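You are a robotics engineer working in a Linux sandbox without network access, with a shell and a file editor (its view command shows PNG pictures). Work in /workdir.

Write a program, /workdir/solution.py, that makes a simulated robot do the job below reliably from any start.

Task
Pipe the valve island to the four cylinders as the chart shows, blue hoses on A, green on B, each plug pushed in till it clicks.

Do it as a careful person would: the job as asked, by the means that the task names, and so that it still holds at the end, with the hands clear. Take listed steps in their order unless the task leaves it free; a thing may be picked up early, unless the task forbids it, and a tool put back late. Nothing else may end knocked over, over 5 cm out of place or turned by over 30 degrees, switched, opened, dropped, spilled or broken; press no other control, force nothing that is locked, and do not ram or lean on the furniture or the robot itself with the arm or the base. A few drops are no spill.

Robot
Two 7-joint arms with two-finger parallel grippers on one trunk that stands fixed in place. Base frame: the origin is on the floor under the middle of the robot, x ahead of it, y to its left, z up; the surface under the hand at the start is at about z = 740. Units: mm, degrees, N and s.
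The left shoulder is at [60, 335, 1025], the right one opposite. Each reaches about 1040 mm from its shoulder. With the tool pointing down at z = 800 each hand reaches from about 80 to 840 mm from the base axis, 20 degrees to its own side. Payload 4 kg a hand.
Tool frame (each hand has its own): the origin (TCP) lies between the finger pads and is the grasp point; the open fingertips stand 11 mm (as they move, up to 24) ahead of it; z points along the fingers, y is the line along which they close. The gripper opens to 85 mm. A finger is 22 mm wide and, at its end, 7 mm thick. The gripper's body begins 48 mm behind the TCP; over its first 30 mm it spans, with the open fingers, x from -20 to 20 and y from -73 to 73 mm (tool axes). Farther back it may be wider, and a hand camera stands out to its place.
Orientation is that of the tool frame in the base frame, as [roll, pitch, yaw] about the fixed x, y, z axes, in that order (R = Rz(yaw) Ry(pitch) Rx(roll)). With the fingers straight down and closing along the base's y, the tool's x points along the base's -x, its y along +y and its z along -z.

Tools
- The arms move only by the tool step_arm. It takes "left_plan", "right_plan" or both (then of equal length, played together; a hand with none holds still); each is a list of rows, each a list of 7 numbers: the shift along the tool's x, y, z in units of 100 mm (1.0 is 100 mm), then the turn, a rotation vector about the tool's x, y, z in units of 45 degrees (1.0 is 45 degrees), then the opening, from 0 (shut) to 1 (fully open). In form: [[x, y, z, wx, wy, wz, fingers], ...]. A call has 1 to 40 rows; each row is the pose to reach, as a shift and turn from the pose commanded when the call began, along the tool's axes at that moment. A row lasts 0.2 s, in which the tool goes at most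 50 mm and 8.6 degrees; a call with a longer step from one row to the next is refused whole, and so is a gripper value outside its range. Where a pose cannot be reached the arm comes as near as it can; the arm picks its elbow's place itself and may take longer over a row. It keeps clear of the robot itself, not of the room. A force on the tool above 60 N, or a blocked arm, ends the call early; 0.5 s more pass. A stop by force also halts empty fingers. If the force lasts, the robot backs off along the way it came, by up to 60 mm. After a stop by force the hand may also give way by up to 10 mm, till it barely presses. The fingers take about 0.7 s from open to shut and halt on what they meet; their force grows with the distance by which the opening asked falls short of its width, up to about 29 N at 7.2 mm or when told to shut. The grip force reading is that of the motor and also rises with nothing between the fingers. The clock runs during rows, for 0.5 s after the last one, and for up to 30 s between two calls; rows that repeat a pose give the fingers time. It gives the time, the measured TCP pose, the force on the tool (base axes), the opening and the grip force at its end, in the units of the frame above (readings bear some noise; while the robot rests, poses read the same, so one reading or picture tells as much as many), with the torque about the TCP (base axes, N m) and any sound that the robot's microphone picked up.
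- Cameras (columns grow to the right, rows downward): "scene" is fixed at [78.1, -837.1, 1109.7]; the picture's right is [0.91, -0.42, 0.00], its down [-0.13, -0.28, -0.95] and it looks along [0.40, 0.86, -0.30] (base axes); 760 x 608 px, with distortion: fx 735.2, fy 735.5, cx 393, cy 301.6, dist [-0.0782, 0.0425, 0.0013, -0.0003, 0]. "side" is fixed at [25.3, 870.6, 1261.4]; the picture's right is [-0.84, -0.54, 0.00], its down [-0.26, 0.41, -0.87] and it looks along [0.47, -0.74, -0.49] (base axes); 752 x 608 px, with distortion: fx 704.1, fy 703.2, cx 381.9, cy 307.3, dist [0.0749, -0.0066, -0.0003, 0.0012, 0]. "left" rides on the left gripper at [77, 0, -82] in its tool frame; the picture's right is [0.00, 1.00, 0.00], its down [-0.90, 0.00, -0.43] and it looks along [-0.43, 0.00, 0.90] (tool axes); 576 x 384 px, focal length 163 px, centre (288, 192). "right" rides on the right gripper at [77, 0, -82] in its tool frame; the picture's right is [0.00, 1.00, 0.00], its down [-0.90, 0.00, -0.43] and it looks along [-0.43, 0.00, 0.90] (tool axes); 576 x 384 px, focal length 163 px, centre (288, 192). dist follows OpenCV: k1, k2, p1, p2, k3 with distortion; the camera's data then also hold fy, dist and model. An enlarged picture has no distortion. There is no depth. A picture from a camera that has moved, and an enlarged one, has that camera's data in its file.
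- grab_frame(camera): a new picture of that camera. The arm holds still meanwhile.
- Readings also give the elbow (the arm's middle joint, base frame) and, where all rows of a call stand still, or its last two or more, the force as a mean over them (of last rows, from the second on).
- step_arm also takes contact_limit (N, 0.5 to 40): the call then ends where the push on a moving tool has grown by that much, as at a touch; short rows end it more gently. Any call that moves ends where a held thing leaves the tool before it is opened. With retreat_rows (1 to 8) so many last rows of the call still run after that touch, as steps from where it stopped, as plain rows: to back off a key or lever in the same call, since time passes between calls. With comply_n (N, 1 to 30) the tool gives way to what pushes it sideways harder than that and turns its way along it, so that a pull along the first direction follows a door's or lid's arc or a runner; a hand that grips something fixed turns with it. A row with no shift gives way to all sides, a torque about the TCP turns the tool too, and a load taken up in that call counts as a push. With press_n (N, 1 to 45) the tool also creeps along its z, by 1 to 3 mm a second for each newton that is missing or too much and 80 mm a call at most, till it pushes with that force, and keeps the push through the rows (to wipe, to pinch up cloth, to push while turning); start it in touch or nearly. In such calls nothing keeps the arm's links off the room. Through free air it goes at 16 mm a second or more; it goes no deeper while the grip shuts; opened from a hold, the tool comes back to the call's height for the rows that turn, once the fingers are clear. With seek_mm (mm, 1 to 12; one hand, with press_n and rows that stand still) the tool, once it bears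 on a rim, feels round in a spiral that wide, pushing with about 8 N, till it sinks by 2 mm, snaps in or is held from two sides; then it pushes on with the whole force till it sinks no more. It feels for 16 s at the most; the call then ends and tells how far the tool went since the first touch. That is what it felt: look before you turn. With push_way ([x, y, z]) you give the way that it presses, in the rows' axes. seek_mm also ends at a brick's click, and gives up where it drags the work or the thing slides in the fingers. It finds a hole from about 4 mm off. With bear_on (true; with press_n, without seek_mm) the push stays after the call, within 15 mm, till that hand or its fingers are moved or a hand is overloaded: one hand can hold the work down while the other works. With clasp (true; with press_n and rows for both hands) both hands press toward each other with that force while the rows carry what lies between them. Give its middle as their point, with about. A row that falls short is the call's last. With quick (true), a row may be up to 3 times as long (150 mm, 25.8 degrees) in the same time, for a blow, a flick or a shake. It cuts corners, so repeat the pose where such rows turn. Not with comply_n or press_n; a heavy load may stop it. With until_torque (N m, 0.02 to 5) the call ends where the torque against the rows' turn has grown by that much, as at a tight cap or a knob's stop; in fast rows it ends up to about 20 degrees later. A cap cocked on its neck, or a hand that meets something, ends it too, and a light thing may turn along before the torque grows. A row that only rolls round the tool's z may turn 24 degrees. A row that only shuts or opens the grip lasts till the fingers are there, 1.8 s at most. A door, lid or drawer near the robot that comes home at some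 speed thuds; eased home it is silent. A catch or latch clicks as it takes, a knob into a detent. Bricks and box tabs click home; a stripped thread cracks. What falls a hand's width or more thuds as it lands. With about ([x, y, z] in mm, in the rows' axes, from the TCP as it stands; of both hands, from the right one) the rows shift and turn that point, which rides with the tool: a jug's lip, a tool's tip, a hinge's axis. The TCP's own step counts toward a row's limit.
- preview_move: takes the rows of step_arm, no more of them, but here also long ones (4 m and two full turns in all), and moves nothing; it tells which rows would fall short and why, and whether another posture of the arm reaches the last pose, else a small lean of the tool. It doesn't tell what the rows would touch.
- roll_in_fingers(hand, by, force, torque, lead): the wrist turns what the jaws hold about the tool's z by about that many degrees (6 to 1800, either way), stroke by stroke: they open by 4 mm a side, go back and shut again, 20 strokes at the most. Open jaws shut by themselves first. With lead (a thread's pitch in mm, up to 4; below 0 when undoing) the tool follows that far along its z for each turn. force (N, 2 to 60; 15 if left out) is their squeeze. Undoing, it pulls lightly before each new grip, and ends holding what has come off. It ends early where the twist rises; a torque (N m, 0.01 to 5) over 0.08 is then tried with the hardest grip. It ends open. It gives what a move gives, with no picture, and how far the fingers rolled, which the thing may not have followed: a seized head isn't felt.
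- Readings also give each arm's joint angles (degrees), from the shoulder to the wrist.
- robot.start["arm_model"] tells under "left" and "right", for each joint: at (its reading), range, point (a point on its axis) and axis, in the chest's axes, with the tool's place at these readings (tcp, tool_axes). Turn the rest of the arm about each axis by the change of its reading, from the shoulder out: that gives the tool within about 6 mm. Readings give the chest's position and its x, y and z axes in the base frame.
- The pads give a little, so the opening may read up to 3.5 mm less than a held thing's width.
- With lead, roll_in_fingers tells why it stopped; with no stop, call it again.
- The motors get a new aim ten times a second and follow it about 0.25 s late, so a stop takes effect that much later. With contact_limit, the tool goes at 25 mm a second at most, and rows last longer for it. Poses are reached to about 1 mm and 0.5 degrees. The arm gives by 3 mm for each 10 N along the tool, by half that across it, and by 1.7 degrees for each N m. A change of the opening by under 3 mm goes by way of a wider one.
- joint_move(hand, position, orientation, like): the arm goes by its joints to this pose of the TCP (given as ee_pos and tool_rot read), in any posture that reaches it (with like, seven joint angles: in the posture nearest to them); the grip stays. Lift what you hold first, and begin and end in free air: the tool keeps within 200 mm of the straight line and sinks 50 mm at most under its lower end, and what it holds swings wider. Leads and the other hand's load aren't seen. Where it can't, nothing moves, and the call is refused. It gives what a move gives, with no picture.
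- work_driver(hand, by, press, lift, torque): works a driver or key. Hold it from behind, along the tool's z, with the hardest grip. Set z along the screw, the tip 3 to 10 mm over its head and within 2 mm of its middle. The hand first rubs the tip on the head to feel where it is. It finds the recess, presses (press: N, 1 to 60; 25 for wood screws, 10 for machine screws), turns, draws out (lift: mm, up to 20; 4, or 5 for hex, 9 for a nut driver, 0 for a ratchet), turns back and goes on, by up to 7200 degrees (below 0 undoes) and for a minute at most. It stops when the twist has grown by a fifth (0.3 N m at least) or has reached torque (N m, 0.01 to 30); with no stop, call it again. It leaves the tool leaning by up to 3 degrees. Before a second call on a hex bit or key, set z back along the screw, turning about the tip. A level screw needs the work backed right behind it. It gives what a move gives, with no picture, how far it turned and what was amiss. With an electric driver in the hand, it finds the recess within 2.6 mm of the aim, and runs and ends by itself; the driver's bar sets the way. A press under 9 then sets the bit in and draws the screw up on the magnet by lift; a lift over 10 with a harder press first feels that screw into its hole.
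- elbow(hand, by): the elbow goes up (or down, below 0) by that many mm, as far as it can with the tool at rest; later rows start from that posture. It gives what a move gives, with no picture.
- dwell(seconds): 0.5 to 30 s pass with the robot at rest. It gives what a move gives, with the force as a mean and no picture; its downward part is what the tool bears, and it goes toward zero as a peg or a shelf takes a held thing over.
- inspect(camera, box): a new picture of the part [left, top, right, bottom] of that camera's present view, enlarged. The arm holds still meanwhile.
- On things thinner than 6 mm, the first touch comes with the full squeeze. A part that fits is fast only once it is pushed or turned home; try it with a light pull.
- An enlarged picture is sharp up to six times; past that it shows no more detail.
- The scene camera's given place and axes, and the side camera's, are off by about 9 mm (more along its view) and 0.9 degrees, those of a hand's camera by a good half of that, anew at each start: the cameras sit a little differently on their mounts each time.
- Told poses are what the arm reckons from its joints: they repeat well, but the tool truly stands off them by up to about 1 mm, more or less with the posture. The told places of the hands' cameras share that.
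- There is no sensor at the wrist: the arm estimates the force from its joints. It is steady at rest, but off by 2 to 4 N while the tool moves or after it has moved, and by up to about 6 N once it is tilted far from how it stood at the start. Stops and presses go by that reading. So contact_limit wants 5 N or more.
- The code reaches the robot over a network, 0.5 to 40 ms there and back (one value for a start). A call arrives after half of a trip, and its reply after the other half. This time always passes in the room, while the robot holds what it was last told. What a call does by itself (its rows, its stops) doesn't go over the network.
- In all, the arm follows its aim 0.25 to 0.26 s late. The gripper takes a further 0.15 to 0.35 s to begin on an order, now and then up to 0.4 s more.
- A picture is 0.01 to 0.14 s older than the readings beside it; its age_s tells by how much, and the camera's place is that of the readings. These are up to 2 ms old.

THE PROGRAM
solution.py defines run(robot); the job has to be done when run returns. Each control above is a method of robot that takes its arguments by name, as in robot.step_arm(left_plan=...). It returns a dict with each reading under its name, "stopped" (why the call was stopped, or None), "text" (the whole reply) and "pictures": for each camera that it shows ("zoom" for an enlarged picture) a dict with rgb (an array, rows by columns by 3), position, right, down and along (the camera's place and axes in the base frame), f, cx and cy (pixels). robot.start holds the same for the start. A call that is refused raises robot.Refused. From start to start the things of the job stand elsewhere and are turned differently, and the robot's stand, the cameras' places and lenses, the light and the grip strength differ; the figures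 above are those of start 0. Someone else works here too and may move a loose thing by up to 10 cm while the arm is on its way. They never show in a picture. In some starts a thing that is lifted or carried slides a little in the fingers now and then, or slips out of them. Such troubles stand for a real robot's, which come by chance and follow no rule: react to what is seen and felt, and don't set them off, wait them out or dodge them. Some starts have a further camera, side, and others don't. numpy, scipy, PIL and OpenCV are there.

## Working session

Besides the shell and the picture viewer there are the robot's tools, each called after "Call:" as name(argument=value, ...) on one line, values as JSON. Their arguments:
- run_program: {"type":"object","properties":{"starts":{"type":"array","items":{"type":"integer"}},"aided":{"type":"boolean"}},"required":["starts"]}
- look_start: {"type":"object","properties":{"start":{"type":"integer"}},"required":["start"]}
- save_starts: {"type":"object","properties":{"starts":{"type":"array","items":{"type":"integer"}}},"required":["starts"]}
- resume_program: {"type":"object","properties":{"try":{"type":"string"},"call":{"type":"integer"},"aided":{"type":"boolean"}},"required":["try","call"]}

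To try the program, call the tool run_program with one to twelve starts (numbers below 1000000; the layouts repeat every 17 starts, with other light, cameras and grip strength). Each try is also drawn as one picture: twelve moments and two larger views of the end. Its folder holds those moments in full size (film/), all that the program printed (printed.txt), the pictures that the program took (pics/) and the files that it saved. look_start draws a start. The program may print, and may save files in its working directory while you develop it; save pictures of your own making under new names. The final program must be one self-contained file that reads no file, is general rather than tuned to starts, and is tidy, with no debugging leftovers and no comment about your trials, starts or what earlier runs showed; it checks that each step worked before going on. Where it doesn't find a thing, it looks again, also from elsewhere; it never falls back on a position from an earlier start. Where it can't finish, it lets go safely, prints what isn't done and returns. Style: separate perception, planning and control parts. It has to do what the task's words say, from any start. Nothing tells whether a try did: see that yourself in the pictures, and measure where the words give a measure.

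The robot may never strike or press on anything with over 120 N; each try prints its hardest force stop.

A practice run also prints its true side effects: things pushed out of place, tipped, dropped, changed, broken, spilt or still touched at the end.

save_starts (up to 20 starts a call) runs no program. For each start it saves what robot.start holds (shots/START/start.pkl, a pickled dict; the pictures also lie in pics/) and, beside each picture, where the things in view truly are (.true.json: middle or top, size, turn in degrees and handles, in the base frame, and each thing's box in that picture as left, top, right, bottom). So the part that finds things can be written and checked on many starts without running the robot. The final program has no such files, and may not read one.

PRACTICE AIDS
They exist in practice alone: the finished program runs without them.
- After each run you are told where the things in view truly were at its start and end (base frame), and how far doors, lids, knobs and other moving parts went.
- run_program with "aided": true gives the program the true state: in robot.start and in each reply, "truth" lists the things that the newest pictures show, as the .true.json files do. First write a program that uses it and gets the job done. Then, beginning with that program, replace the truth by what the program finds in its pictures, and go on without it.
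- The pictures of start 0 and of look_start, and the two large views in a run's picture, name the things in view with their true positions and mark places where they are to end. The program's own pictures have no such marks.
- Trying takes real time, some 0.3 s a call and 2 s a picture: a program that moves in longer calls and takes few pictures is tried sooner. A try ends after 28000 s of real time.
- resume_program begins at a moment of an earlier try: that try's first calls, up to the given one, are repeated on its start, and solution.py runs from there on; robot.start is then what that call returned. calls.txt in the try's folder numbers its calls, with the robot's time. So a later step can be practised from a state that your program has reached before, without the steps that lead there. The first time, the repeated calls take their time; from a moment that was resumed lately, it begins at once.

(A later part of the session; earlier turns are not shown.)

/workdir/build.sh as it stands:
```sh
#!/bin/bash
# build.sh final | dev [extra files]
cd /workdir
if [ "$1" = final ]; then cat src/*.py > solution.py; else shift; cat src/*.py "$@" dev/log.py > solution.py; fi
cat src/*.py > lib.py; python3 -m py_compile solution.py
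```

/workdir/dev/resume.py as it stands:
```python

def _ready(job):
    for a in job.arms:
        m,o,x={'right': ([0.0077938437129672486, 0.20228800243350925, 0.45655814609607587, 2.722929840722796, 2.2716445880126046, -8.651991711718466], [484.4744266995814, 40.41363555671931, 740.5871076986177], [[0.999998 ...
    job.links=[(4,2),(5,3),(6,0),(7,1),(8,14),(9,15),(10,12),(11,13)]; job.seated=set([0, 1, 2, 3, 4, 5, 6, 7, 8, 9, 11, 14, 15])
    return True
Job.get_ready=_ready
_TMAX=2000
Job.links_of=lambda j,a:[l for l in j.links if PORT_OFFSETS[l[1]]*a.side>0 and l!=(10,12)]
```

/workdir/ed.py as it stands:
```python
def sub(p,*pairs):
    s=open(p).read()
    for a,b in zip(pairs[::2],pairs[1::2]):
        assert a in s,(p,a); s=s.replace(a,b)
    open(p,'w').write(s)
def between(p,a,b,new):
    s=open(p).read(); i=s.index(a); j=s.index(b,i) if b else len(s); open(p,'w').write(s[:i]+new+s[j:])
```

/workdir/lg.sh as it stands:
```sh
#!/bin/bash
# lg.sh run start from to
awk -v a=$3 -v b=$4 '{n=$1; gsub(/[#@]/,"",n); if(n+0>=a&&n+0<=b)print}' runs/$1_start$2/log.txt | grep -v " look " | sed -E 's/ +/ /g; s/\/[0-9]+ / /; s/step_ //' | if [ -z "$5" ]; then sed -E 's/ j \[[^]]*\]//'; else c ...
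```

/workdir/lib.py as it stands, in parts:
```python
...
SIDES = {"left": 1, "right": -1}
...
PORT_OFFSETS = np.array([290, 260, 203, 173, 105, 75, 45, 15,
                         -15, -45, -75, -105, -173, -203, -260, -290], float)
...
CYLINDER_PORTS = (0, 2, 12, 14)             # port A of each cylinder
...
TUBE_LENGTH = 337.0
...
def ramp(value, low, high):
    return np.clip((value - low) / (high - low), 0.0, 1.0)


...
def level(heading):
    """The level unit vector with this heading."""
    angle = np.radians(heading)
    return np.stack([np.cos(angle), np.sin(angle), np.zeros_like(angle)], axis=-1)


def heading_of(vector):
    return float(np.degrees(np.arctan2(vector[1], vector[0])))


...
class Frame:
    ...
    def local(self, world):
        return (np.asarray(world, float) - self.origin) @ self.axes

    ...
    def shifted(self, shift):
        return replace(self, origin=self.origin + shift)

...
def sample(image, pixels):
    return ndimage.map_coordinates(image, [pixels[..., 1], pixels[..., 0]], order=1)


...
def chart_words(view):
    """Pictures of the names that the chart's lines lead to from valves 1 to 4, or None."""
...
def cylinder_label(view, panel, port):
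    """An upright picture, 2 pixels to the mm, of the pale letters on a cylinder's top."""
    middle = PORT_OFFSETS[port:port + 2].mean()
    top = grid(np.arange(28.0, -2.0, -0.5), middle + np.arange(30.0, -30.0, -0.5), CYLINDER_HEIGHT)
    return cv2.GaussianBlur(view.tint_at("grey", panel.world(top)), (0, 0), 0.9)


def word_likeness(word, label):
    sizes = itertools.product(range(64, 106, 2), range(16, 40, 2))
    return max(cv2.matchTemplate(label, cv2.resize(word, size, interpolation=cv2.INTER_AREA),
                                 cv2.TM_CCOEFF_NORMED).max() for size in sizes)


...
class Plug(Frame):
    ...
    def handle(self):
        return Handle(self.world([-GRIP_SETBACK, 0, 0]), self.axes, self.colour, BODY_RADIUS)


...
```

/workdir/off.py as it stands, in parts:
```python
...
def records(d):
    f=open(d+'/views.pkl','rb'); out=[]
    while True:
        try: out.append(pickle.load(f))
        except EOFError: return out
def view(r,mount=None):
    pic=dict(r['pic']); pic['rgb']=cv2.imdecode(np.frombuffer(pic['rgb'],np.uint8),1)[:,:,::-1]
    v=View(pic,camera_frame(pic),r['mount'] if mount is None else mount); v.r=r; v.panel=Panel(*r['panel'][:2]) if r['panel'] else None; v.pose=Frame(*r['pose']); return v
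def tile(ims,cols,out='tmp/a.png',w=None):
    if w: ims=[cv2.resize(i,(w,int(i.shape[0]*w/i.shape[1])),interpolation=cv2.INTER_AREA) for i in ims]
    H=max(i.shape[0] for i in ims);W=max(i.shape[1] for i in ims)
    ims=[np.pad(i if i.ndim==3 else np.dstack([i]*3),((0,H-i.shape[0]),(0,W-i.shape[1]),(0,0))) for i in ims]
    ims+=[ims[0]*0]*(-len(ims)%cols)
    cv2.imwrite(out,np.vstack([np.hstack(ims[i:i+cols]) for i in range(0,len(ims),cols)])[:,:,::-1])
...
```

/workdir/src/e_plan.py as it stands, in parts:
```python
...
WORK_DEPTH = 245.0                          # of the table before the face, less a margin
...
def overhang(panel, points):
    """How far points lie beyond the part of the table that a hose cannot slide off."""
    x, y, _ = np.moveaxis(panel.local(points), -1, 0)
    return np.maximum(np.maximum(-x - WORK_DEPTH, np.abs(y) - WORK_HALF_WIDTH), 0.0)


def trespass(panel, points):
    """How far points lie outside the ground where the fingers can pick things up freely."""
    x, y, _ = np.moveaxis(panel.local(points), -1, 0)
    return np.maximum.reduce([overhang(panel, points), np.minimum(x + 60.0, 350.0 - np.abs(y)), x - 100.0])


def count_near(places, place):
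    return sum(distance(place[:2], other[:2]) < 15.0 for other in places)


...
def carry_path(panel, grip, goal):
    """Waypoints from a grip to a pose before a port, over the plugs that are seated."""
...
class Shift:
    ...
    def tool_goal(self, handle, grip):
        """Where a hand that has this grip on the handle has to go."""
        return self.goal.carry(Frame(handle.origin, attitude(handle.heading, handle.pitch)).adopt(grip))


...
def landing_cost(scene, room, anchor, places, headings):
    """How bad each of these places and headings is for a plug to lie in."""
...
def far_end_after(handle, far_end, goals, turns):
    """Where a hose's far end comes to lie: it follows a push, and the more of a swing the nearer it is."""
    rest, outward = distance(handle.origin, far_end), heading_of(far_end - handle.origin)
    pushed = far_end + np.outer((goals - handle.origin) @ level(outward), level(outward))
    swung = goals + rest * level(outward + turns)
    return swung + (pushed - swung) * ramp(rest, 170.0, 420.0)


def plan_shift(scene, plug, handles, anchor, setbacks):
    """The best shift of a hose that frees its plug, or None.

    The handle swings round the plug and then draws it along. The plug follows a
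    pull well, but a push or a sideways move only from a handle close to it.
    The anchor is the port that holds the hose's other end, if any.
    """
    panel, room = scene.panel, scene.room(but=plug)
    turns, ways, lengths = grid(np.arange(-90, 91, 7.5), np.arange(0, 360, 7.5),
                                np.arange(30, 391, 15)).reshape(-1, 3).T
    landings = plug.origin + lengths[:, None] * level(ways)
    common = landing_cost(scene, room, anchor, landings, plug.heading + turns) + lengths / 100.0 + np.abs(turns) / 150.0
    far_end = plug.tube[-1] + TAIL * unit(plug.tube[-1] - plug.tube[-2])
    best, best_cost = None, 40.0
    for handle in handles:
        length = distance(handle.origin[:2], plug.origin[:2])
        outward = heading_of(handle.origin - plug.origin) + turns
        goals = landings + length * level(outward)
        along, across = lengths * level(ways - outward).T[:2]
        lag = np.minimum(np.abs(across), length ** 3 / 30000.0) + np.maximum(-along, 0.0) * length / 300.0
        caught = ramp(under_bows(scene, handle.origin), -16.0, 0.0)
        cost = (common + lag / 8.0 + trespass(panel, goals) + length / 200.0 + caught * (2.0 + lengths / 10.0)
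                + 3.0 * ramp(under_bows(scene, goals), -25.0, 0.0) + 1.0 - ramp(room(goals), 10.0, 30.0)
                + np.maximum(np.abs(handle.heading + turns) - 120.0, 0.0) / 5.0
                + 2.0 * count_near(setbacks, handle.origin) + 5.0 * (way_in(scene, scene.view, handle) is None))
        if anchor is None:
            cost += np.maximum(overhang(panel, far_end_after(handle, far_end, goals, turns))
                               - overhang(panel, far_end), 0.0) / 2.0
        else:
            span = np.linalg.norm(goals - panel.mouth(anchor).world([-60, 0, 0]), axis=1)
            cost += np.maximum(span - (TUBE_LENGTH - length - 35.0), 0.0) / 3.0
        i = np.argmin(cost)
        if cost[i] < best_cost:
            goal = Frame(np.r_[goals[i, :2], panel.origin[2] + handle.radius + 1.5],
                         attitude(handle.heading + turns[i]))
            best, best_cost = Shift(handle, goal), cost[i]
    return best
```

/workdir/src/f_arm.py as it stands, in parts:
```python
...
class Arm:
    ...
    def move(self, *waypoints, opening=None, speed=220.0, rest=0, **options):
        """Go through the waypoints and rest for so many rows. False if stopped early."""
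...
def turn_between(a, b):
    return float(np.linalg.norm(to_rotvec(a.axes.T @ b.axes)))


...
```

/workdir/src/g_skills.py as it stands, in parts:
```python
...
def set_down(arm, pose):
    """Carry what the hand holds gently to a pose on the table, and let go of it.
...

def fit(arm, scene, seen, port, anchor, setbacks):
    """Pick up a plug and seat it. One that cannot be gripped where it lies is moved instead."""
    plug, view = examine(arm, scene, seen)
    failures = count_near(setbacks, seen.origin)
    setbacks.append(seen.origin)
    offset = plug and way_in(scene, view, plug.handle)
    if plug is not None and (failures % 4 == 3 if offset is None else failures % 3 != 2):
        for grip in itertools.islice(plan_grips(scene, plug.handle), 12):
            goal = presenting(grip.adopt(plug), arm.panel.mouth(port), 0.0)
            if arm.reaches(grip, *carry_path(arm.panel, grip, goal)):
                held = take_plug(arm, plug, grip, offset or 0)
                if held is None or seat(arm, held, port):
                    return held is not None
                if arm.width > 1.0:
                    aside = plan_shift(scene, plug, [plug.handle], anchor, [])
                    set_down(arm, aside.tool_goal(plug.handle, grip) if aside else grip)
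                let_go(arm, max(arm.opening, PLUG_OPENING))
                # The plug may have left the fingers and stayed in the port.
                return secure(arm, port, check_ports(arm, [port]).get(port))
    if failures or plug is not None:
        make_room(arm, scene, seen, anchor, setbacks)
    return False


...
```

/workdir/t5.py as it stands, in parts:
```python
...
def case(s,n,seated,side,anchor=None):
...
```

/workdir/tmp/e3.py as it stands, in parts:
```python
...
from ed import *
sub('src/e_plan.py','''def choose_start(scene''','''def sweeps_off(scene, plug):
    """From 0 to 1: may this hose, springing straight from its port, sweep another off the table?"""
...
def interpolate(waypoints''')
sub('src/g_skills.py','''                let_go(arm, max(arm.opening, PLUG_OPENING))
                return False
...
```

```bash
cd /workdir; python3 - <<'E'
from ed import *
sub('src/g_skills.py','''                    aside = plan_shift(scene, plug, [plug.handle], anchor, [])
                    set_down(arm, aside.tool_goal(plug.handle, grip) if aside else grip)
''','''                    lay_aside(arm, scene, plug, grip, port, anchor)
''','''def fit(arm, scene, seen, port, anchor, setbacks):''','''def lay_aside(arm, scene, plug, grip, port, anchor):
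    """Put a plug down again after a failed try, without shoving a loose hose toward the table's edge."""
    if anchor is None and turn_between(arm.pose, grip) > 20.0:
        slack = drawn_in(scene.panel, plug, port)
        plug, grip = plug.shifted(slack), grip.shifted(slack)
        arm.move(*carry_path(arm.panel, arm.pose, grip)[:3], contact_limit=10.0)
    aside = plan_shift(scene, plug, [plug.handle], anchor, [])
    set_down(arm, aside.tool_goal(plug.handle, grip) if aside else grip)


def fit(arm, scene, seen, port, anchor, setbacks):''')
sub('src/e_plan.py','''def plan_shift(scene''','''def drawn_in(panel, plug, port):
    """How far a loose hose slides along itself when this plug is carried to a port."""
    far_end = plug.tube[-1]
    excess = abs(panel.local(far_end)[1] - PORT_OFFSETS[port]) - 0.65 * TUBE_LENGTH
    return max(excess, 0.0) * level(heading_of(plug.origin - far_end))


def plan_shift(scene''',
'''    common = landing_cost(scene, room, anchor, landings, plug.heading + turns) + lengths / 100.0 + np.abs(turns) / 150.0
''','''    aimed, *astray = (landing_cost(scene, room, anchor, landings + aside * level(ways + 90.0), plug.heading + turns)
                      + lengths / 100.0 + np.abs(turns) / 150.0 for aside in (0.0, -28.0, 28.0))
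''',
'''        cost = (common + lag / 8.0 + trespass''','''        common = aimed + (np.mean(astray, axis=0) - aimed) * 0.5 * ramp(length, 80.0, 180.0)
        cost = (common + lag / 6.0 + trespass''',
'''            cost += np.maximum(overhang(panel, far_end_after(handle, far_end, goals, turns))
                               - overhang(panel, far_end), 0.0) / 2.0
''','''            cost += np.maximum(peril(panel, far_end_after(handle, far_end, goals, turns)) - peril(panel, far_end), 0.0)
''',
'''def trespass(panel''','''def peril(panel, points):
    """How bad these places are for the end of a loose hose, which later moves may push further out."""
    return overhang(panel, points) / 2.0 + 3.0 * ramp(-panel.local(points)[..., 0], WORK_DEPTH - 70.0, WORK_DEPTH)


def trespass(panel''')
E
./build.sh dev; cat src/c_chart.py; ./lg.sh 014 43 55 82 | grep '^@' | cut -c1-120;  ./lg.sh 014 45 150 185 | cut -c1-150
```

```text
# ---- The chart and the labels -------------------------------------------------

def chart_lines(view, colour):
    """The ends (left, right) of the chart's four lines of a colour, from the top, or None."""
    count, labels = cv2.connectedComponents((view.tints[colour] > 0.22).astype(np.uint8))
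    lines = []
    for label in np.flatnonzero(np.bincount(labels.ravel(), minlength=count) > 100)[1:]:
        pixels = np.argwhere(labels == label)[:, ::-1].astype(float)
        middle = pixels.mean(axis=0)
        spread, ways = np.linalg.eigh(np.cov(pixels.T))
        if spread[1] > 200.0 and spread[1] > 80.0 * spread[0]:
            ends = middle + np.outer([-1, 1], ways[:, 1]) * np.sqrt(3.0 * spread[1])
            lines.append(ends[np.argsort(-view.rays(ends)[:, 1])])
    lines.sort(key=lambda ends: -view.rays(ends.mean(axis=0))[2])
    return np.array(lines[:4]) if len(lines) >= 4 else None


def chart_words(view):
    """Pictures of the names that the chart's lines lead to from valves 1 to 4, or None."""
    lines = [chart_lines(view, colour) for colour in COLOURS]
    if any(found is None for found in lines):
        return None
    ends = np.mean(lines, axis=0).reshape(-1, 2)
    ideal = np.array([[end, row] for row in range(4) for end in (0, 1)], float)
    warp, _ = cv2.findHomography(ideal, ends)
    if warp is None or np.abs(cv2.perspectiveTransform(ideal[None], warp)[0] - ends).max() > 3.0:
        return None
    words = []
    for row in range(4):
        cell = np.dstack(np.meshgrid(np.linspace(1.15, 1.82, 150), row + np.linspace(-0.36, 0.36, 60)))
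        patch = sample(view.tints["grey"], cv2.perspectiveTransform(cell, warp))
        ink = 1.0 - patch / (cv2.morphologyEx(patch, cv2.MORPH_CLOSE, np.ones((21, 21))) + 1.0)
        _, _, stats, _ = cv2.connectedComponentsWithStats((ink > 0.5 * np.percentile(ink, 98)).astype(np.uint8))
        letters = np.array([(x, y, x + w, y + h) for x, y, w, h, _ in stats[1:] if 15 < h < 52 and x > 0])
        if len(letters) == 0:
            return None
        (left, top), (right, bottom) = letters[:, :2].min(axis=0), letters[:, 2:].max(axis=0)
        words.append(np.pad(ink[top:bottom, left:right], 2))
    return words


def cylinder_label(view, panel, port):
    """An upright picture, 2 pixels to the mm, of the pale letters on a cylinder's top."""
    middle = PORT_OFFSETS[port:port + 2].mean()
    top = grid(np.arange(28.0, -2.0, -0.5), middle + np.arange(30.0, -30.0, -0.5), CYLINDER_HEIGHT)
    return cv2.GaussianBlur(view.tint_at("grey", panel.world(top)), (0, 0), 0.9)


def word_likeness(word, label):
    sizes = itertools.product(range(64, 106, 2), range(16, 40, 2))
    return max(cv2.matchTemplate(label, cv2.resize(word, size, interpolation=cv2.INTER_AREA),
                                 cv2.TM_CCOEFF_NORMED).max() for size in sizes)


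def match_words(words, labels):
    """For each valve the number of its cylinder, or None if the names do not match clearly."""
    likeness = np.array([[word_likeness(word, label) for label in labels] for word in words])
    orders = sorted(((likeness[range(4), order].sum(), order)
                     for order in itertools.permutations(range(4))), reverse=True)
    (best, order), (second, _) = orders[:2]
    return order if best > 2.6 and best - second > 0.2 else None


@61 read_chart (arr,arr,arr,arr) 
@61 match_words None 
@76 read_chart (arr,arr,arr,arr) 
@76 match_words (1,0,3,2) 
@80 look_over #80 
@80 choose_start (b<-16.2 95.9 6.5 h-92.3 p0.0>,6) 
@150 examine (b<-107.3 356.3 6.5 h81.1 p-0.0>,#147) 
 #152 l t225 [381.7 422.9 816.2] [180 0 -99] F [ 0.3 0.6 -0.3] g 20.90 
 #153 l t227 [382. 422.7 782.3] [180 0 -99] F [-1.6 -0.2 -0.5] g 20.90 
 #154 l t228 [382. 423.5 765.7] [-180 0 -99] F [-0.9 0.1 -3.2] g 20.90 
 #155 l t230 [377.5 392.9 764.3] [-180 0 -99] F [-1.4 -0.2 -0.4] g 20.90 
 #156 l t231 [377.6 392.8 764.4] [180 0 -99] F [-0.6 -0.9 -2.9] g 13.20 
@156 take True (13.20,[ 0.4 -0.4 0.6],in 30,roll 0 pitch -0)
 #158 l t233 [377.6 392.8 764.4] [-180 0 -99] F [-0.2 -0.6 -2.8] g 21.10 
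 #159 l t234 [375.4 378.3 764.3] [-180 0 -99] F [ 0. 0.8 -2.4] g 21.10 
 #160 l t235 [375.4 378.5 764.3] [-180 0 -99] F [-0.9 -0.1 -1.3] g 13.20 
 #162 l t237 [375.4 378.5 764.4] [-180 0 -99] F [-1.5 -0.5 -1.5] g 20.90 
 #163 l t238 [373.7 368.8 764.2] [-180 0 -99] F [-2.1 2.2 0.8] g 21.10 
 #164 l t240 [373.7 368.8 764.2] [-180 0 -99] F [-1.1 0.7 0.1] g 13.20 
@165 take_plug b<3.5 -0.0 17.5 h180.0 p-0.0> 
@165 seat False 0
@165 plan_shift Shift(b<-107.7 353.4 6.5 h81.1 p-0.0> r8 -> <-65.4 336.2 9.0 h96.1 p0.0>) 
 #166 l t247 [419.2 375. 787.6] [180 0 -84] F [-1.1 -1.3 -0.8] g 13.20 
 #167 l t248 [420.3 376.7 766.9] [180 0 -84] F [-1.8 -1.1 -0.6] g 13.20 
 #168 l t250 [420.1 376.5 767.9] [180 0 -84] F [-1.5 -2.2 0.9] g 29.90 
 #169 l t256 [419.2 376.1 900.7] [180 0 -84] F [-2.1 -1.3 -0.9] g 29.90 
 #171 l t259 [492.9 270. 918.6] [180 0 180] F [-0.5 -1.7 -1.8] g 29.90 
 #174 l t261 [537.5 270.7 919. ] [180 0 180] F [-1.7 -0.4 -2. ] g 29.90 
 #177 l t263 [442.4 269.8 919.1] [180 0 180] F [-0.3 -1.4 -1.8] g 29.90 
@178 check_ports 0:None 
 #180 l t265 [ 401.9 259.4 1079.6] [180 0 180] F [ 0.4 -0.8 -2.2] g 20.90 
@181 look_over #181 
@181 free_ends ((-17.03,b<-66.2 335.8 6.5 h70.0 p0.0>),(74.70,b<-165.6 391.5 6.5 h112.6 p0.0>)) 
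@181 choose_end (b<-66.2 335.8 6.5 h70.0 p0.0>,True) 
 #183 l t271 [445.9 448.1 865.1] [-180 0 -110] F [ 0.1 -1.2 -0.9] g 20.90 
```

```bash
cd /workdir; cat > t12.py <<'E'
from off import *
from multiprocessing import Pool
def one(d):
    R=records(d); labels={}; out=[]
    for r in R:
        if r['who']=='read_labels':
            v=view(r); s=SIDES[r['arm']]
            labels.update({p:cylinder_label(v,v.panel,p) for p in CYLINDER_PORTS if PORT_OFFSETS[p]*s>0})
        if r['who']=='read_chart':
            v=view(r); w=chart_words(v)
            if w is None: out.append((d,r['n'],None,None,v.rgb,None,None)); continue
            lk=np.array([[word_likeness(x,labels[p]) for p in CYLINDER_PORTS] for x in w])
            o=sorted(((lk[range(4),o].sum(),o) for o in itertools.permutations(range(4))),reverse=True)
            out.append((d,r['n'],o[:2],lk,v.rgb,w,dict(labels)))
    return out
res=sum(Pool(4).map(one,sorted(glob.glob('runs/%s_*'%sys.argv[1]))),[]); ims=[]
for d,n,o,lk,rgb,w,lab in res:
    print(d[5:],n,o and '%.2f margin %.2f %s'%(o[0][0],o[0][0]-o[1][0],np.round(100*lk[range(4),(1,0,3,2)]).astype(int)))
    if o is None or o[0][0]<2.9 or o[0][0]-o[1][0]<0.25:
        im=np.zeros((384,576),np.uint8)
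        if o:
            for i,x in enumerate(w): im[i*80:i*80+x.shape[0],:x.shape[1]]=np.clip(x*300,0,255)
            for i,p in enumerate(CYLINDER_PORTS): x=lab[p]; im[i*80:i*80+60,200:320]=np.clip(x/x.max()*255,0,255)
        ims+=[rgb,im]
if ims: tile(ims[:6],2)
E
python3 t12.py '01[134]'
```

```text
011_start0 61 3.74 margin 0.96 [97 94 94 89]
011_start11 61 3.72 margin 0.86 [94 94 95 89]
011_start12 61 3.70 margin 0.94 [94 96 94 86]
011_start16 61 3.71 margin 0.92 [95 96 93 87]
011_start2 61 3.74 margin 0.91 [95 95 93 91]
011_start3 61 3.69 margin 0.86 [94 94 95 86]
011_start4 61 3.59 margin 0.63 [95 98 73 94]
011_start6 61 3.74 margin 0.90 [96 96 97 84]
013_start19 61 3.59 margin 0.73 [94 94 83 87]
013_start21 61 3.55 margin 0.73 [94 97 76 88]
013_start22 61 3.76 margin 0.87 [95 96 93 92]
013_start25 61 3.71 margin 0.88 [94 96 94 86]
013_start28 61 3.76 margin 0.94 [96 97 95 88]
013_start29 61 3.77 margin 0.90 [96 96 95 90]
013_start30 61 3.66 margin 0.91 [95 95 96 80]
013_start31 61 3.82 margin 1.00 [96 97 97 92]
013_start32 61 3.68 margin 0.91 [95 94 95 83]
014_start35 61 3.73 margin 0.92 [96 96 96 84]
014_start37 61 3.78 margin 0.87 [95 95 95 93]
014_start40 64 3.74 margin 0.89 [93 95 96 89]
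014_start41 61 3.74 margin 0.94 [97 98 95 84]
014_start43 61 3.23 margin 0.48 [81 97 87 57]
014_start43 76 2.55 margin 0.05 [75 54 54 72]
014_start44 61 3.65 margin 0.72 [96 96 83 91]
014_start45 61 3.74 margin 0.95 [98 98 95 84]
014_start46 61 3.75 margin 0.96 [96 97 96 85]
014_start50 61 3.72 margin 0.88 [95 93 95 88]
```

View /workdir/tmp/a.png

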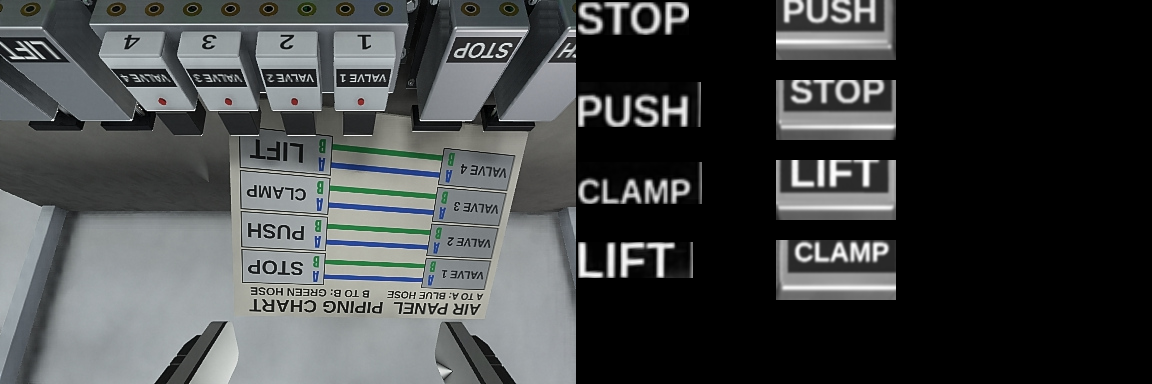

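```bash
cd /workdir; python3 - <<'E'
from ed import *
sub('src/c_chart.py','''        patch = sample(view.tints["grey"], cv2.perspectiveTransform(cell, warp))
        ink = 1.0 - patch / (cv2.morphologyEx(patch, cv2.MORPH_CLOSE, np.ones((21, 21))) + 1.0)
        _, _, stats, _ = cv2.connectedComponentsWithStats((ink > 0.5 * np.percentile(ink, 98)).astype(np.uint8))
        letters = np.array([(x, y, x + w, y + h) for x, y, w, h, _ in stats[1:] if 15 < h < 52 and x > 0])
        if len(letters) == 0:
            return None
        (left, top), (right, bottom) = letters[:, :2].min(axis=0), letters[:, 2:].max(axis=0)
        words.append(np.pad(ink[top:bottom, left:right], 2))
    return words
''','''        words.append(crop_word(sample(view.tints["grey"], cv2.perspectiveTransform(cell, warp))))
    return None if any(word is None for word in words) else words
''','''def chart_words(view):''','''def crop_word(patch):
    """The ink of the word in a picture of a chart's cell, without the cell's thin border; or None."""
    ink = 1.0 - patch / (cv2.morphologyEx(patch, cv2.MORPH_CLOSE, np.ones((21, 21))) + 1.0)
    _, _, stats, _ = cv2.connectedComponentsWithStats((ink > 0.5 * np.percentile(ink, 98)).astype(np.uint8))
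    marks = np.array([(x, y, x + w, y + h) for x, y, w, h, area in stats[1:] if 15 < h < 52 and x > 0 and area > 3 * h])
    if len(marks) == 0:
        return None
    top, bottom = np.median(marks[:, 1::2], axis=0).astype(int)
    letters = marks[np.abs(marks[:, 1::2] - [top, bottom]).max(axis=1) <= 6]
    return np.pad(ink[top:bottom, letters[:, 0].min():letters[:, 2].max()], 2) if len(letters) else None


def chart_words(view):''','np.arange(28.0, -2.0, -0.5), middle + np.arange(30.0, -30.0, -0.5)','np.arange(38.0, -2.0, -0.5), middle + np.arange(34.0, -34.0, -0.5)','best > 2.6 and best - second > 0.2','best > 2.8 and best - second > 0.3')
sub('t12.py','im[i*80:i*80+60,200:320]','im[i*80:i*80+80,200:336]','o[0][0]<2.9','o[0][0]<3.62')
E
./build.sh dev; python3 t12.py '01[0134]'
```

```text
010_start1 61 3.82 margin 0.92 [95 94 96 97]
010_start10 61 3.87 margin 0.94 [97 98 95 96]
010_start16 61 3.81 margin 0.91 [95 95 96 95]
010_start2 61 3.77 margin 0.89 [94 96 92 95]
010_start6 61 3.84 margin 0.94 [95 96 96 97]
010_start9 61 3.78 margin 0.97 [96 94 94 94]
011_start0 61 3.80 margin 0.97 [96 93 94 97]
011_start11 61 3.73 margin 0.85 [94 94 93 93]
011_start12 61 3.84 margin 0.92 [95 97 95 97]
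011_start16 61 3.78 margin 0.88 [95 96 92 95]
011_start2 61 3.79 margin 0.90 [96 94 93 96]
011_start3 61 3.77 margin 0.86 [94 95 94 94]
011_start4 61 3.85 margin 0.97 [95 97 96 97]
011_start6 61 3.83 margin 0.93 [94 96 96 96]
013_start19 61 3.85 margin 0.97 [96 96 96 98]
013_start21 61 3.83 margin 0.97 [95 96 97 96]
013_start22 61 3.82 margin 0.95 [95 97 94 96]
013_start25 61 3.79 margin 0.90 [94 96 93 96]
013_start28 61 3.81 margin 0.94 [96 96 94 96]
013_start29 61 3.84 margin 0.91 [95 97 95 98]
013_start30 61 3.67 margin 0.88 [93 95 95 84]
013_start31 61 3.87 margin 1.00 [97 97 96 98]
013_start32 61 3.80 margin 0.89 [95 94 95 96]
014_start35 61 3.88 margin 0.96 [97 97 97 98]
014_start37 61 3.81 margin 0.85 [95 95 94 97]
014_start40 64 3.79 margin 0.85 [93 95 96 96]
014_start41 61 3.87 margin 0.99 [97 98 96 96]
014_start43 61 3.88 margin 1.01 [96 97 96 98]
014_start43 76 3.86 margin 0.98 [96 98 95 98]
014_start44 61 3.83 margin 0.92 [95 96 95 96]
014_start45 61 3.83 margin 0.99 [96 96 95 96]
014_start46 61 3.87 margin 0.96 [96 97 97 96]
014_start50 61 3.80 margin 0.91 [95 94 94 97]
```

View /workdir/tmp/a.png

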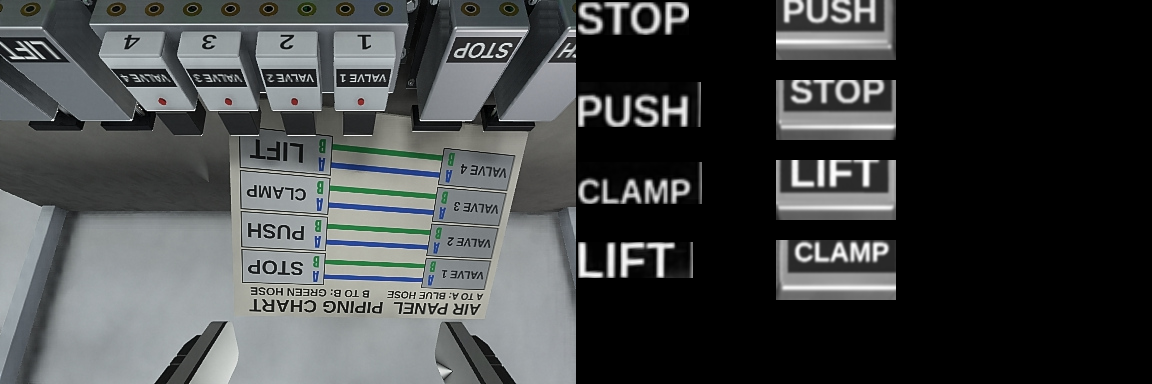

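```bash
cd /workdir; cat t5.py; cat mkresume.py; python3 mkresume.py 014/37 504; cat dev/resume.py | cut -c1-160; ./build.sh dev dev/resume.py
```

```text
from off import *
L=[(4,2),(5,3),(6,0),(7,1),(8,14),(9,15),(10,12),(11,13)]
ims=[]
def case(s,n,seated,side,anchor=None):
    R={r['n']:r for r in records('runs/%s_start%s'%tuple(s.split('/')))}; v=view(R[n]); sc=Scene(v,v.panel,seated,L)
    links=[l for l in L if not set(l)<=set(seated) and (l[0]<8)==(side>0)]
    p,port=choose_start(sc,links,side,[],False) if anchor is None else choose_end(sc,anchor,None,False)
    t=time.time(); sh=plan_shift(sc,p,hose_handles(sc,p,anchor is not None),anchor,[])
    print(s,n,v.panel.local(p.origin),p.seen,port,way_in(sc,v,p.handle),'%.1f'%(time.time()-t),sh and (v.panel.local(sh.handle.origin)[:2],v.panel.local(sh.goal.origin)[:2]))
    class Top:
        def project(s,x): return (np.array([680,130])-v.panel.local(x)[...,1::-1]*[side,1])/1.7
    G=v.panel.world(grid(np.arange(130,-330,-1.7),side*np.arange(680,-150,-1.7),4)); px=v.project(G).astype(np.float32)
    im=cv2.remap(v.rgb,px[...,0],px[...,1],cv2.INTER_CUBIC); im[abs(under_bows(sc,G))<.9]=255
    if sh: cv2.polylines(im,[Top().project(sh.goal.world(sh.handle.local(p.tube))).astype(np.int32)],False,(255,255,0))
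    ims.append(txt(draw_shift(im,Top(),p,sh),s+' %d'%n)); return R,sc,p
if __name__=='__main__':
    A=set(range(8))
    case('010/16',215,{7,1,5,3},1)
    case('010/6',306,A,-1)
    case('011/2',126,{7,1},1)
    case('011/2',197,{7,1,6,0},1)
    case('011/11',237,{7,1,5,3},1)
    case('011/12',511,A|{8,9,10,12,14,15},-1)
    case('011/4',462,A|{8,9,10,12,14,15},-1)
    for n in (615,621,624): case('011/11',n,A|{8,9,11,14,15},-1,11)
    case('011/2',608,{7,1,6,0,5,3,9},-1,9)
    case('011/2',65,set(),1)
    tile(ims,3)
# mkresume.py RUN/START call  -> dev/resume.py (state of the job at that call), then ./build.sh dev dev/resume.py
from off import *
import re
d='runs/%s_start%s'%tuple(sys.argv[1].split('/')); n=int(sys.argv[2])
R=[r for r in records(d) if r['n']<=n+3]; S={}
for r in R: S[r['arm']]=(r['mount'].tolist(),r['panel'][0].tolist(),r['panel'][1].tolist()) if r['panel'] else None
seated={int(m[2]) for m in re.finditer(r'@(\d+) seat True (\d+)',open(d+'/log.txt').read()) if int(m[1])<=n}
open('dev/resume.py','w').write('''
def _ready(job):
    for a in job.arms:
        m,o,x=%r[a.name]; a.mount=np.array(m); a.panel=Panel(np.array(o),np.array(x))
    job.links=[(4,2),(5,3),(6,0),(7,1),(8,14),(9,15),(10,12),(11,13)]; job.seated=set(%r)
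    return True
Job.get_ready=_ready
_TMAX=2000
'''%(S,sorted(seated))+'\n'.join(sys.argv[3:])+'\n'); print(sorted(seated))
[0, 1, 2, 3, 4, 5, 6, 7, 8, 9, 11, 13, 14, 15]

def _ready(job):
    for a in job.arms:
        m,o,x={'right': ([-0.392175697680652, -0.205668398638235, 0.19842322605048132, -1.698682093049446, 6.16314743306032, -1.5812722809205357], [534.04659176
    job.links=[(4,2),(5,3),(6,0),(7,1),(8,14),(9,15),(10,12),(11,13)]; job.seated=set([0, 1, 2, 3, 4, 5, 6, 7, 8, 9, 11, 13, 14, 15])
    return True
Job.get_ready=_ready
_TMAX=2000
```

Call:
resume_program(try="014_start37", call=504, aided=true)

```text
start 37: the program ran to its end; ended at 950 s after 155 calls; force stops 0; side effects: none; picture: runs/015_start37/film.png
truly, at the start (base frame, mm): blue air hose middle [343.0, 209.0, 745.0]; blue hose plug middle [327.0, 392.0, 747.0], turned 6.0 degrees; blue hose plug middle [308.0, 27.0, 747.0], turned -11.0 degrees; green air hose middle [327.0, 111.0, 743.0]; green hose plug middle [289.0, 292.0, 747.0], turned 8.0 degrees; green hose plug middle [319.0, -73.0, 747.0], turned -6.0 degrees; blue air hose middle [406.0, 226.0, 743.0]; blue hose plug middle [372.0, 410.0, 747.0], turned 7.0 degrees; blue hose plug middle [417.0, 39.0, 747.0], turned 7.0 degrees; green air hose middle [465.0, 238.0, 743.0]; green hose plug middle [419.0, 420.0, 747.0], turned 10.0 degrees; green hose plug middle [487.0, 53.0, 747.0], turned 10.0 degrees; blue air hose middle [338.0, -249.0, 743.0]; blue hose plug middle [335.0, -62.0, 747.0], turned -4.0 degrees; blue hose plug middle [318.0, -435.0, 747.0], turned -3.0 degrees; green air hose middle [379.0, -190.0, 743.0]
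truly, at the end (base frame, mm): blue air hose middle [427.0, 146.0, 770.0]; blue hose plug middle [526.0, 194.0, 786.0], turned -91.0 degrees; blue hose plug middle [526.0, 95.0, 786.0], turned 90.0 degrees; green air hose middle [427.0, 109.0, 780.0]; green hose plug middle [526.0, 163.0, 786.0], turned -90.0 degrees; green hose plug middle [526.0, 65.0, 786.0], turned 91.0 degrees; blue air hose middle [450.0, 157.0, 773.0]; blue hose plug middle [526.0, 280.0, 786.0], turned -90.0 degrees; blue hose plug middle [526.0, 35.0, 786.0], turned 90.0 degrees; green air hose middle [451.0, 127.0, 771.0]; green hose plug middle [526.0, 250.0, 786.0], turned -89.0 degrees; green hose plug middle [526.0, 5.0, 786.0], turned 90.0 degrees; blue air hose middle [437.0, -165.0, 770.0]; blue hose plug middle [526.0, -85.0, 786.0], turned -90.0 degrees; blue hose plug middle [526.0, -183.0, 786.0], turned 89.0 degrees; green air hose middle [427.0, -165.0, 771.0]
```

```bash
cd /workdir; python3 sum.py 015; grep '^@' runs/015_start37/log.txt | grep -v "look_over" | cut -c1-150 | head -40
```

```text
015_start37 t950 STOP#34 no-push_home@40 FAIL10@63 10 12 OK6
@10 check_ports 0:0.36 1:0.52 2:0.51 3:0.29 4:0.43 5:0.45 6:0.40 7:0.37 
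@15 choose_start (b<-200.4 -56.6 6.5 h87.0 p0.0>,10) 
@21 examine (b<-200.1 -58.8 6.5 h85.6 p-0.0>,#18) 
@26 take True (15.10,[-0.8  0.1 -0.2],in 0,roll 0 pitch -0)
@27 take_plug b<-2.7 -0.0 18.3 h-180.0 p0.0> 
@31 line_up (b<-3.0 0.9 18.1 h-179.7 p-0.7>,<0.1 -74.7 46.1 h-0.0 p-0.0>) (b<-2.7 -0.0 18.3 h-180.0 p0.0>,10)
@34 enter True 
@40 push_home False 
@43 line_up (b<-3.0 0.6 18.2 h179.9 p-0.6>,<0.0 -74.7 46.0 h-0.0 p-0.0>) (b<-3.0 0.9 18.1 h-179.7 p-0.7>,10)
@45 enter True 
@51 push_home False 
@54 line_up (b<-3.0 0.6 18.3 h179.8 p-0.3>,<-0.0 -74.6 46.0 h-0.0 p-0.0>) (b<-3.0 0.6 18.2 h179.9 p-0.6>,10)
@56 enter True 
@62 push_home False 
@63 seat False 10
@64 plan_shift Shift(b<-194.9 46.9 6.5 h85.6 p-0.0> r8 -> <-164.9 46.9 9.0 h85.6 p0.0>) 
@78 check_ports 10:None 
@81 choose_start (b<-145.5 52.8 6.5 h25.5 p0.0>,10) 
@87 examine (b<-144.7 50.3 6.5 h22.5 p-0.0>,#84) 
@92 take True (13.30,[-0.2 -0.7 -0.4],in 0,roll 0 pitch -0)
@93 take_plug b<-3.3 -0.0 18.5 h180.0 p-0.0> 
@97 line_up (b<-4.6 0.5 17.8 h-179.6 p-1.5>,<0.1 -74.8 46.1 h-0.0 p-0.0>) (b<-3.3 -0.0 18.5 h180.0 p-0.0>,10)
@99 enter True 
@102 push_home True 
@104 seat True 10
@107 free_ends ((-15.50,b<-229.1 -354.8 6.5 h-112.3 p0.0>)) 
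@107 choose_end (b<-229.1 -354.8 6.5 h-112.3 p0.0>,True) 
@113 examine (b<-228.2 -352.8 10.3 h-110.9 p-2.1>,#110) 
@118 take True (13.50,[ 0.3 -0.2  0.3],in 0,roll -0 pitch -2)
@119 take_plug b<-2.8 -0.0 17.8 h180.0 p-0.0> 
@123 line_up (b<-2.9 0.4 17.7 h-179.8 p-0.2>,<0.1 -172.4 46.2 h-0.0 p-0.0>) (b<-2.8 -0.0 17.8 h180.0 p-0.0>,12)
@125 enter True 
@128 push_home True 
@130 seat True 12
@136 check_ports 8:0.61 9:0.49 10:0.21 11:0.22 12:1.07 13:0.90 14:0.89 15:0.56 
@144 check_ports 0:0.40 1:0.88 2:0.54 3:0.54 4:0.49 5:0.50 6:0.48 7:0.42 
@ RESULT OK6
```

```bash
cd /workdir; python3 - <<'E'
from t5 import *
A=set(range(8))
case('014/50',151,{7,1},1)
case('014/50',174,{7,1},1)
case('014/50',326,{7,1,6,0},1)
case('014/46',145,{7,1},1)
case('011/2',126,{7,1},1)
case('011/11',237,{7,1,5,3},1)
case('011/12',511,A|{8,9,10,12,14,15},-1)
case('011/4',462,A|{8,9,10,12,14,15},-1)
case('014/44',65,set(),1)
tile(ims,3)
E
```

```text
014/50 151 [-30.9   9.1   6.5] True 5 None 0.4 (array([-64.6, 310.4]), array([-134.8,  419.3]))
014/50 174 [-92.1 102.1   6.5] True 6 None 0.6 (array([-72.9, 291.8]), array([  9.9, 363.6]))
014/50 326 [-95.1  51.5   6.5] True 5 None 0.8 (array([-133.3,  267.6]), array([ 20. , 354.8]))
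014/46 145 [-17.4 -62.8   6.5] True 5 None 0.3 (array([-64.7, 297. ]), array([-153.9,  447.1]))
011/2 126 [-11.6  65.3   6.5] True 6 None 0.5 (array([-68.5, 348.4]), array([-145.1,  435.6]))
011/11 237 [-160.7  422.7    6.5] True 0 0 0.6 (array([-163.7,  422.4]), array([-178.6,  395.7]))
011/12 511 [-124.7 -104.2    6.5] True 11 None 1.5 (array([-113.2, -391.9]), array([-166.5, -509.9]))
011/4 462 [ -14.3 -101.6    6.5] True 11 None 1.5 (array([-120.9, -360. ]), array([-117.6, -487.5]))
014/44 65 [-17.9  90.1   6.5] True 7 None 0.3 (array([-18.1, 364.3]), array([-131.4,  514.4]))
```

View /workdir/tmp/a.png

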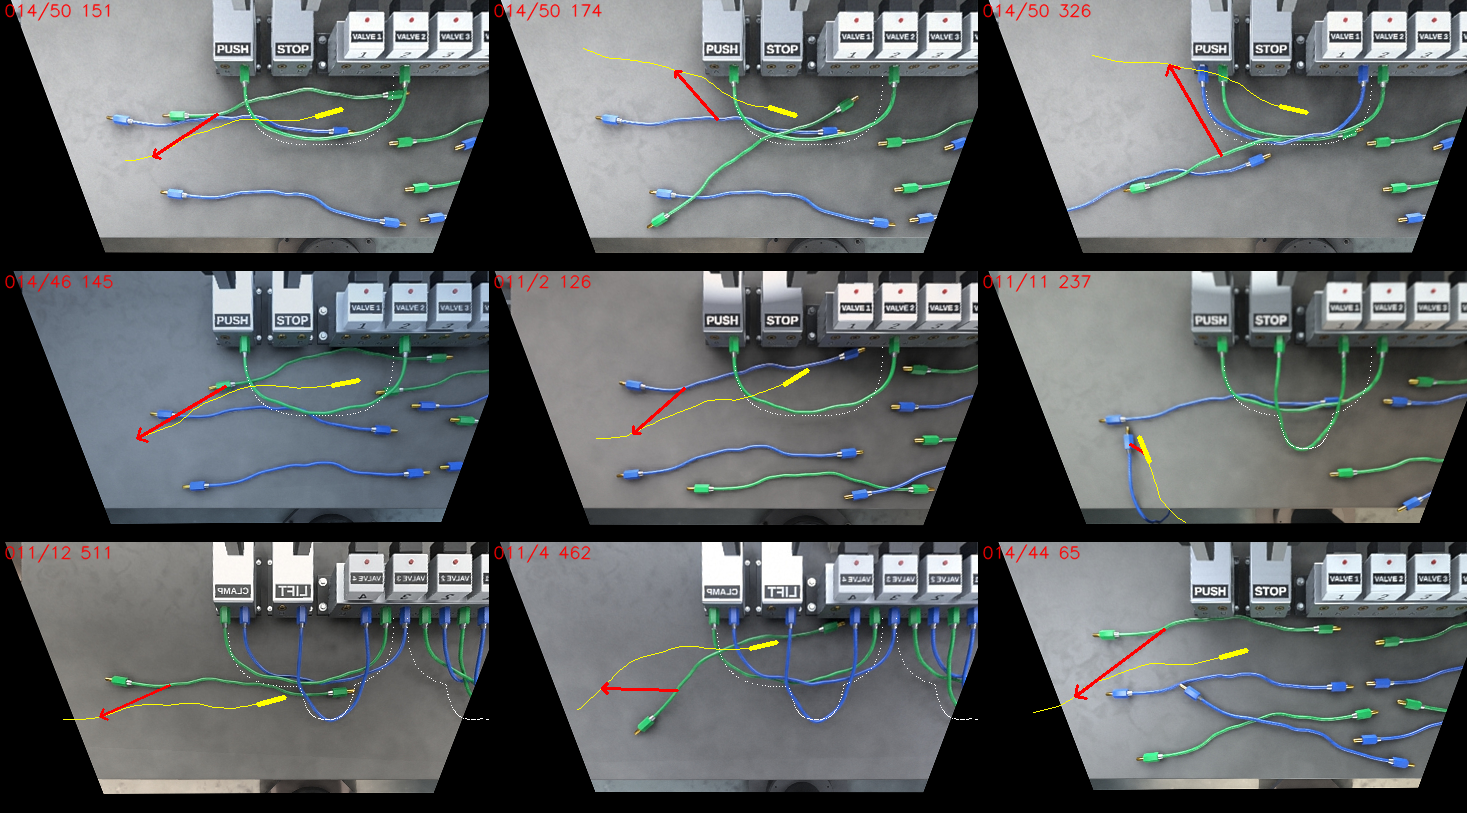

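```bash
cd /workdir; python3 - <<'E'
from ed import *
sub('src/e_plan.py','''def count_near(places''','''def snag(panel, starts, ends):
    """How deep straight hoses between these points would cut into the row of cylinders."""
    x, y, _ = np.moveaxis(panel.local(np.linspace(starts, ends, 9)), -1, 0)
    return np.maximum(np.minimum(x + 20.0, PORT_OFFSETS[0] + 35.0 - np.abs(y)).max(axis=0), 0.0)


def count_near(places''',
'''                + np.maximum(np.abs(handle.heading + turns) - 120.0, 0.0) / 5.0
''','''                + np.maximum(np.abs(handle.heading + turns) - 120.0, 0.0) / 5.0 + snag(panel, landings, goals) / 3.0
''')
E
./build.sh dev; python3 - <<'E'
from t5 import *
A=set(range(8))
case('014/50',174,{7,1},1)
case('014/50',326,{7,1,6,0},1)
case('014/50',347,{7,1,6,0},1)
tile(ims,3)
E
```

```text
014/50 174 [-92.1 102.1   6.5] True 6 None 0.6 (array([-72.9, 291.8]), array([-21.2, 389.2]))
014/50 326 [-95.1  51.5   6.5] True 5 None 0.8 (array([-129.4,  254.2]), array([-22.2, 353.3]))
014/50 347 [-90.  189.3   6.5] True 5 None 0.9 (array([ -4.1, 346.7]), array([-18. , 359.7]))
```

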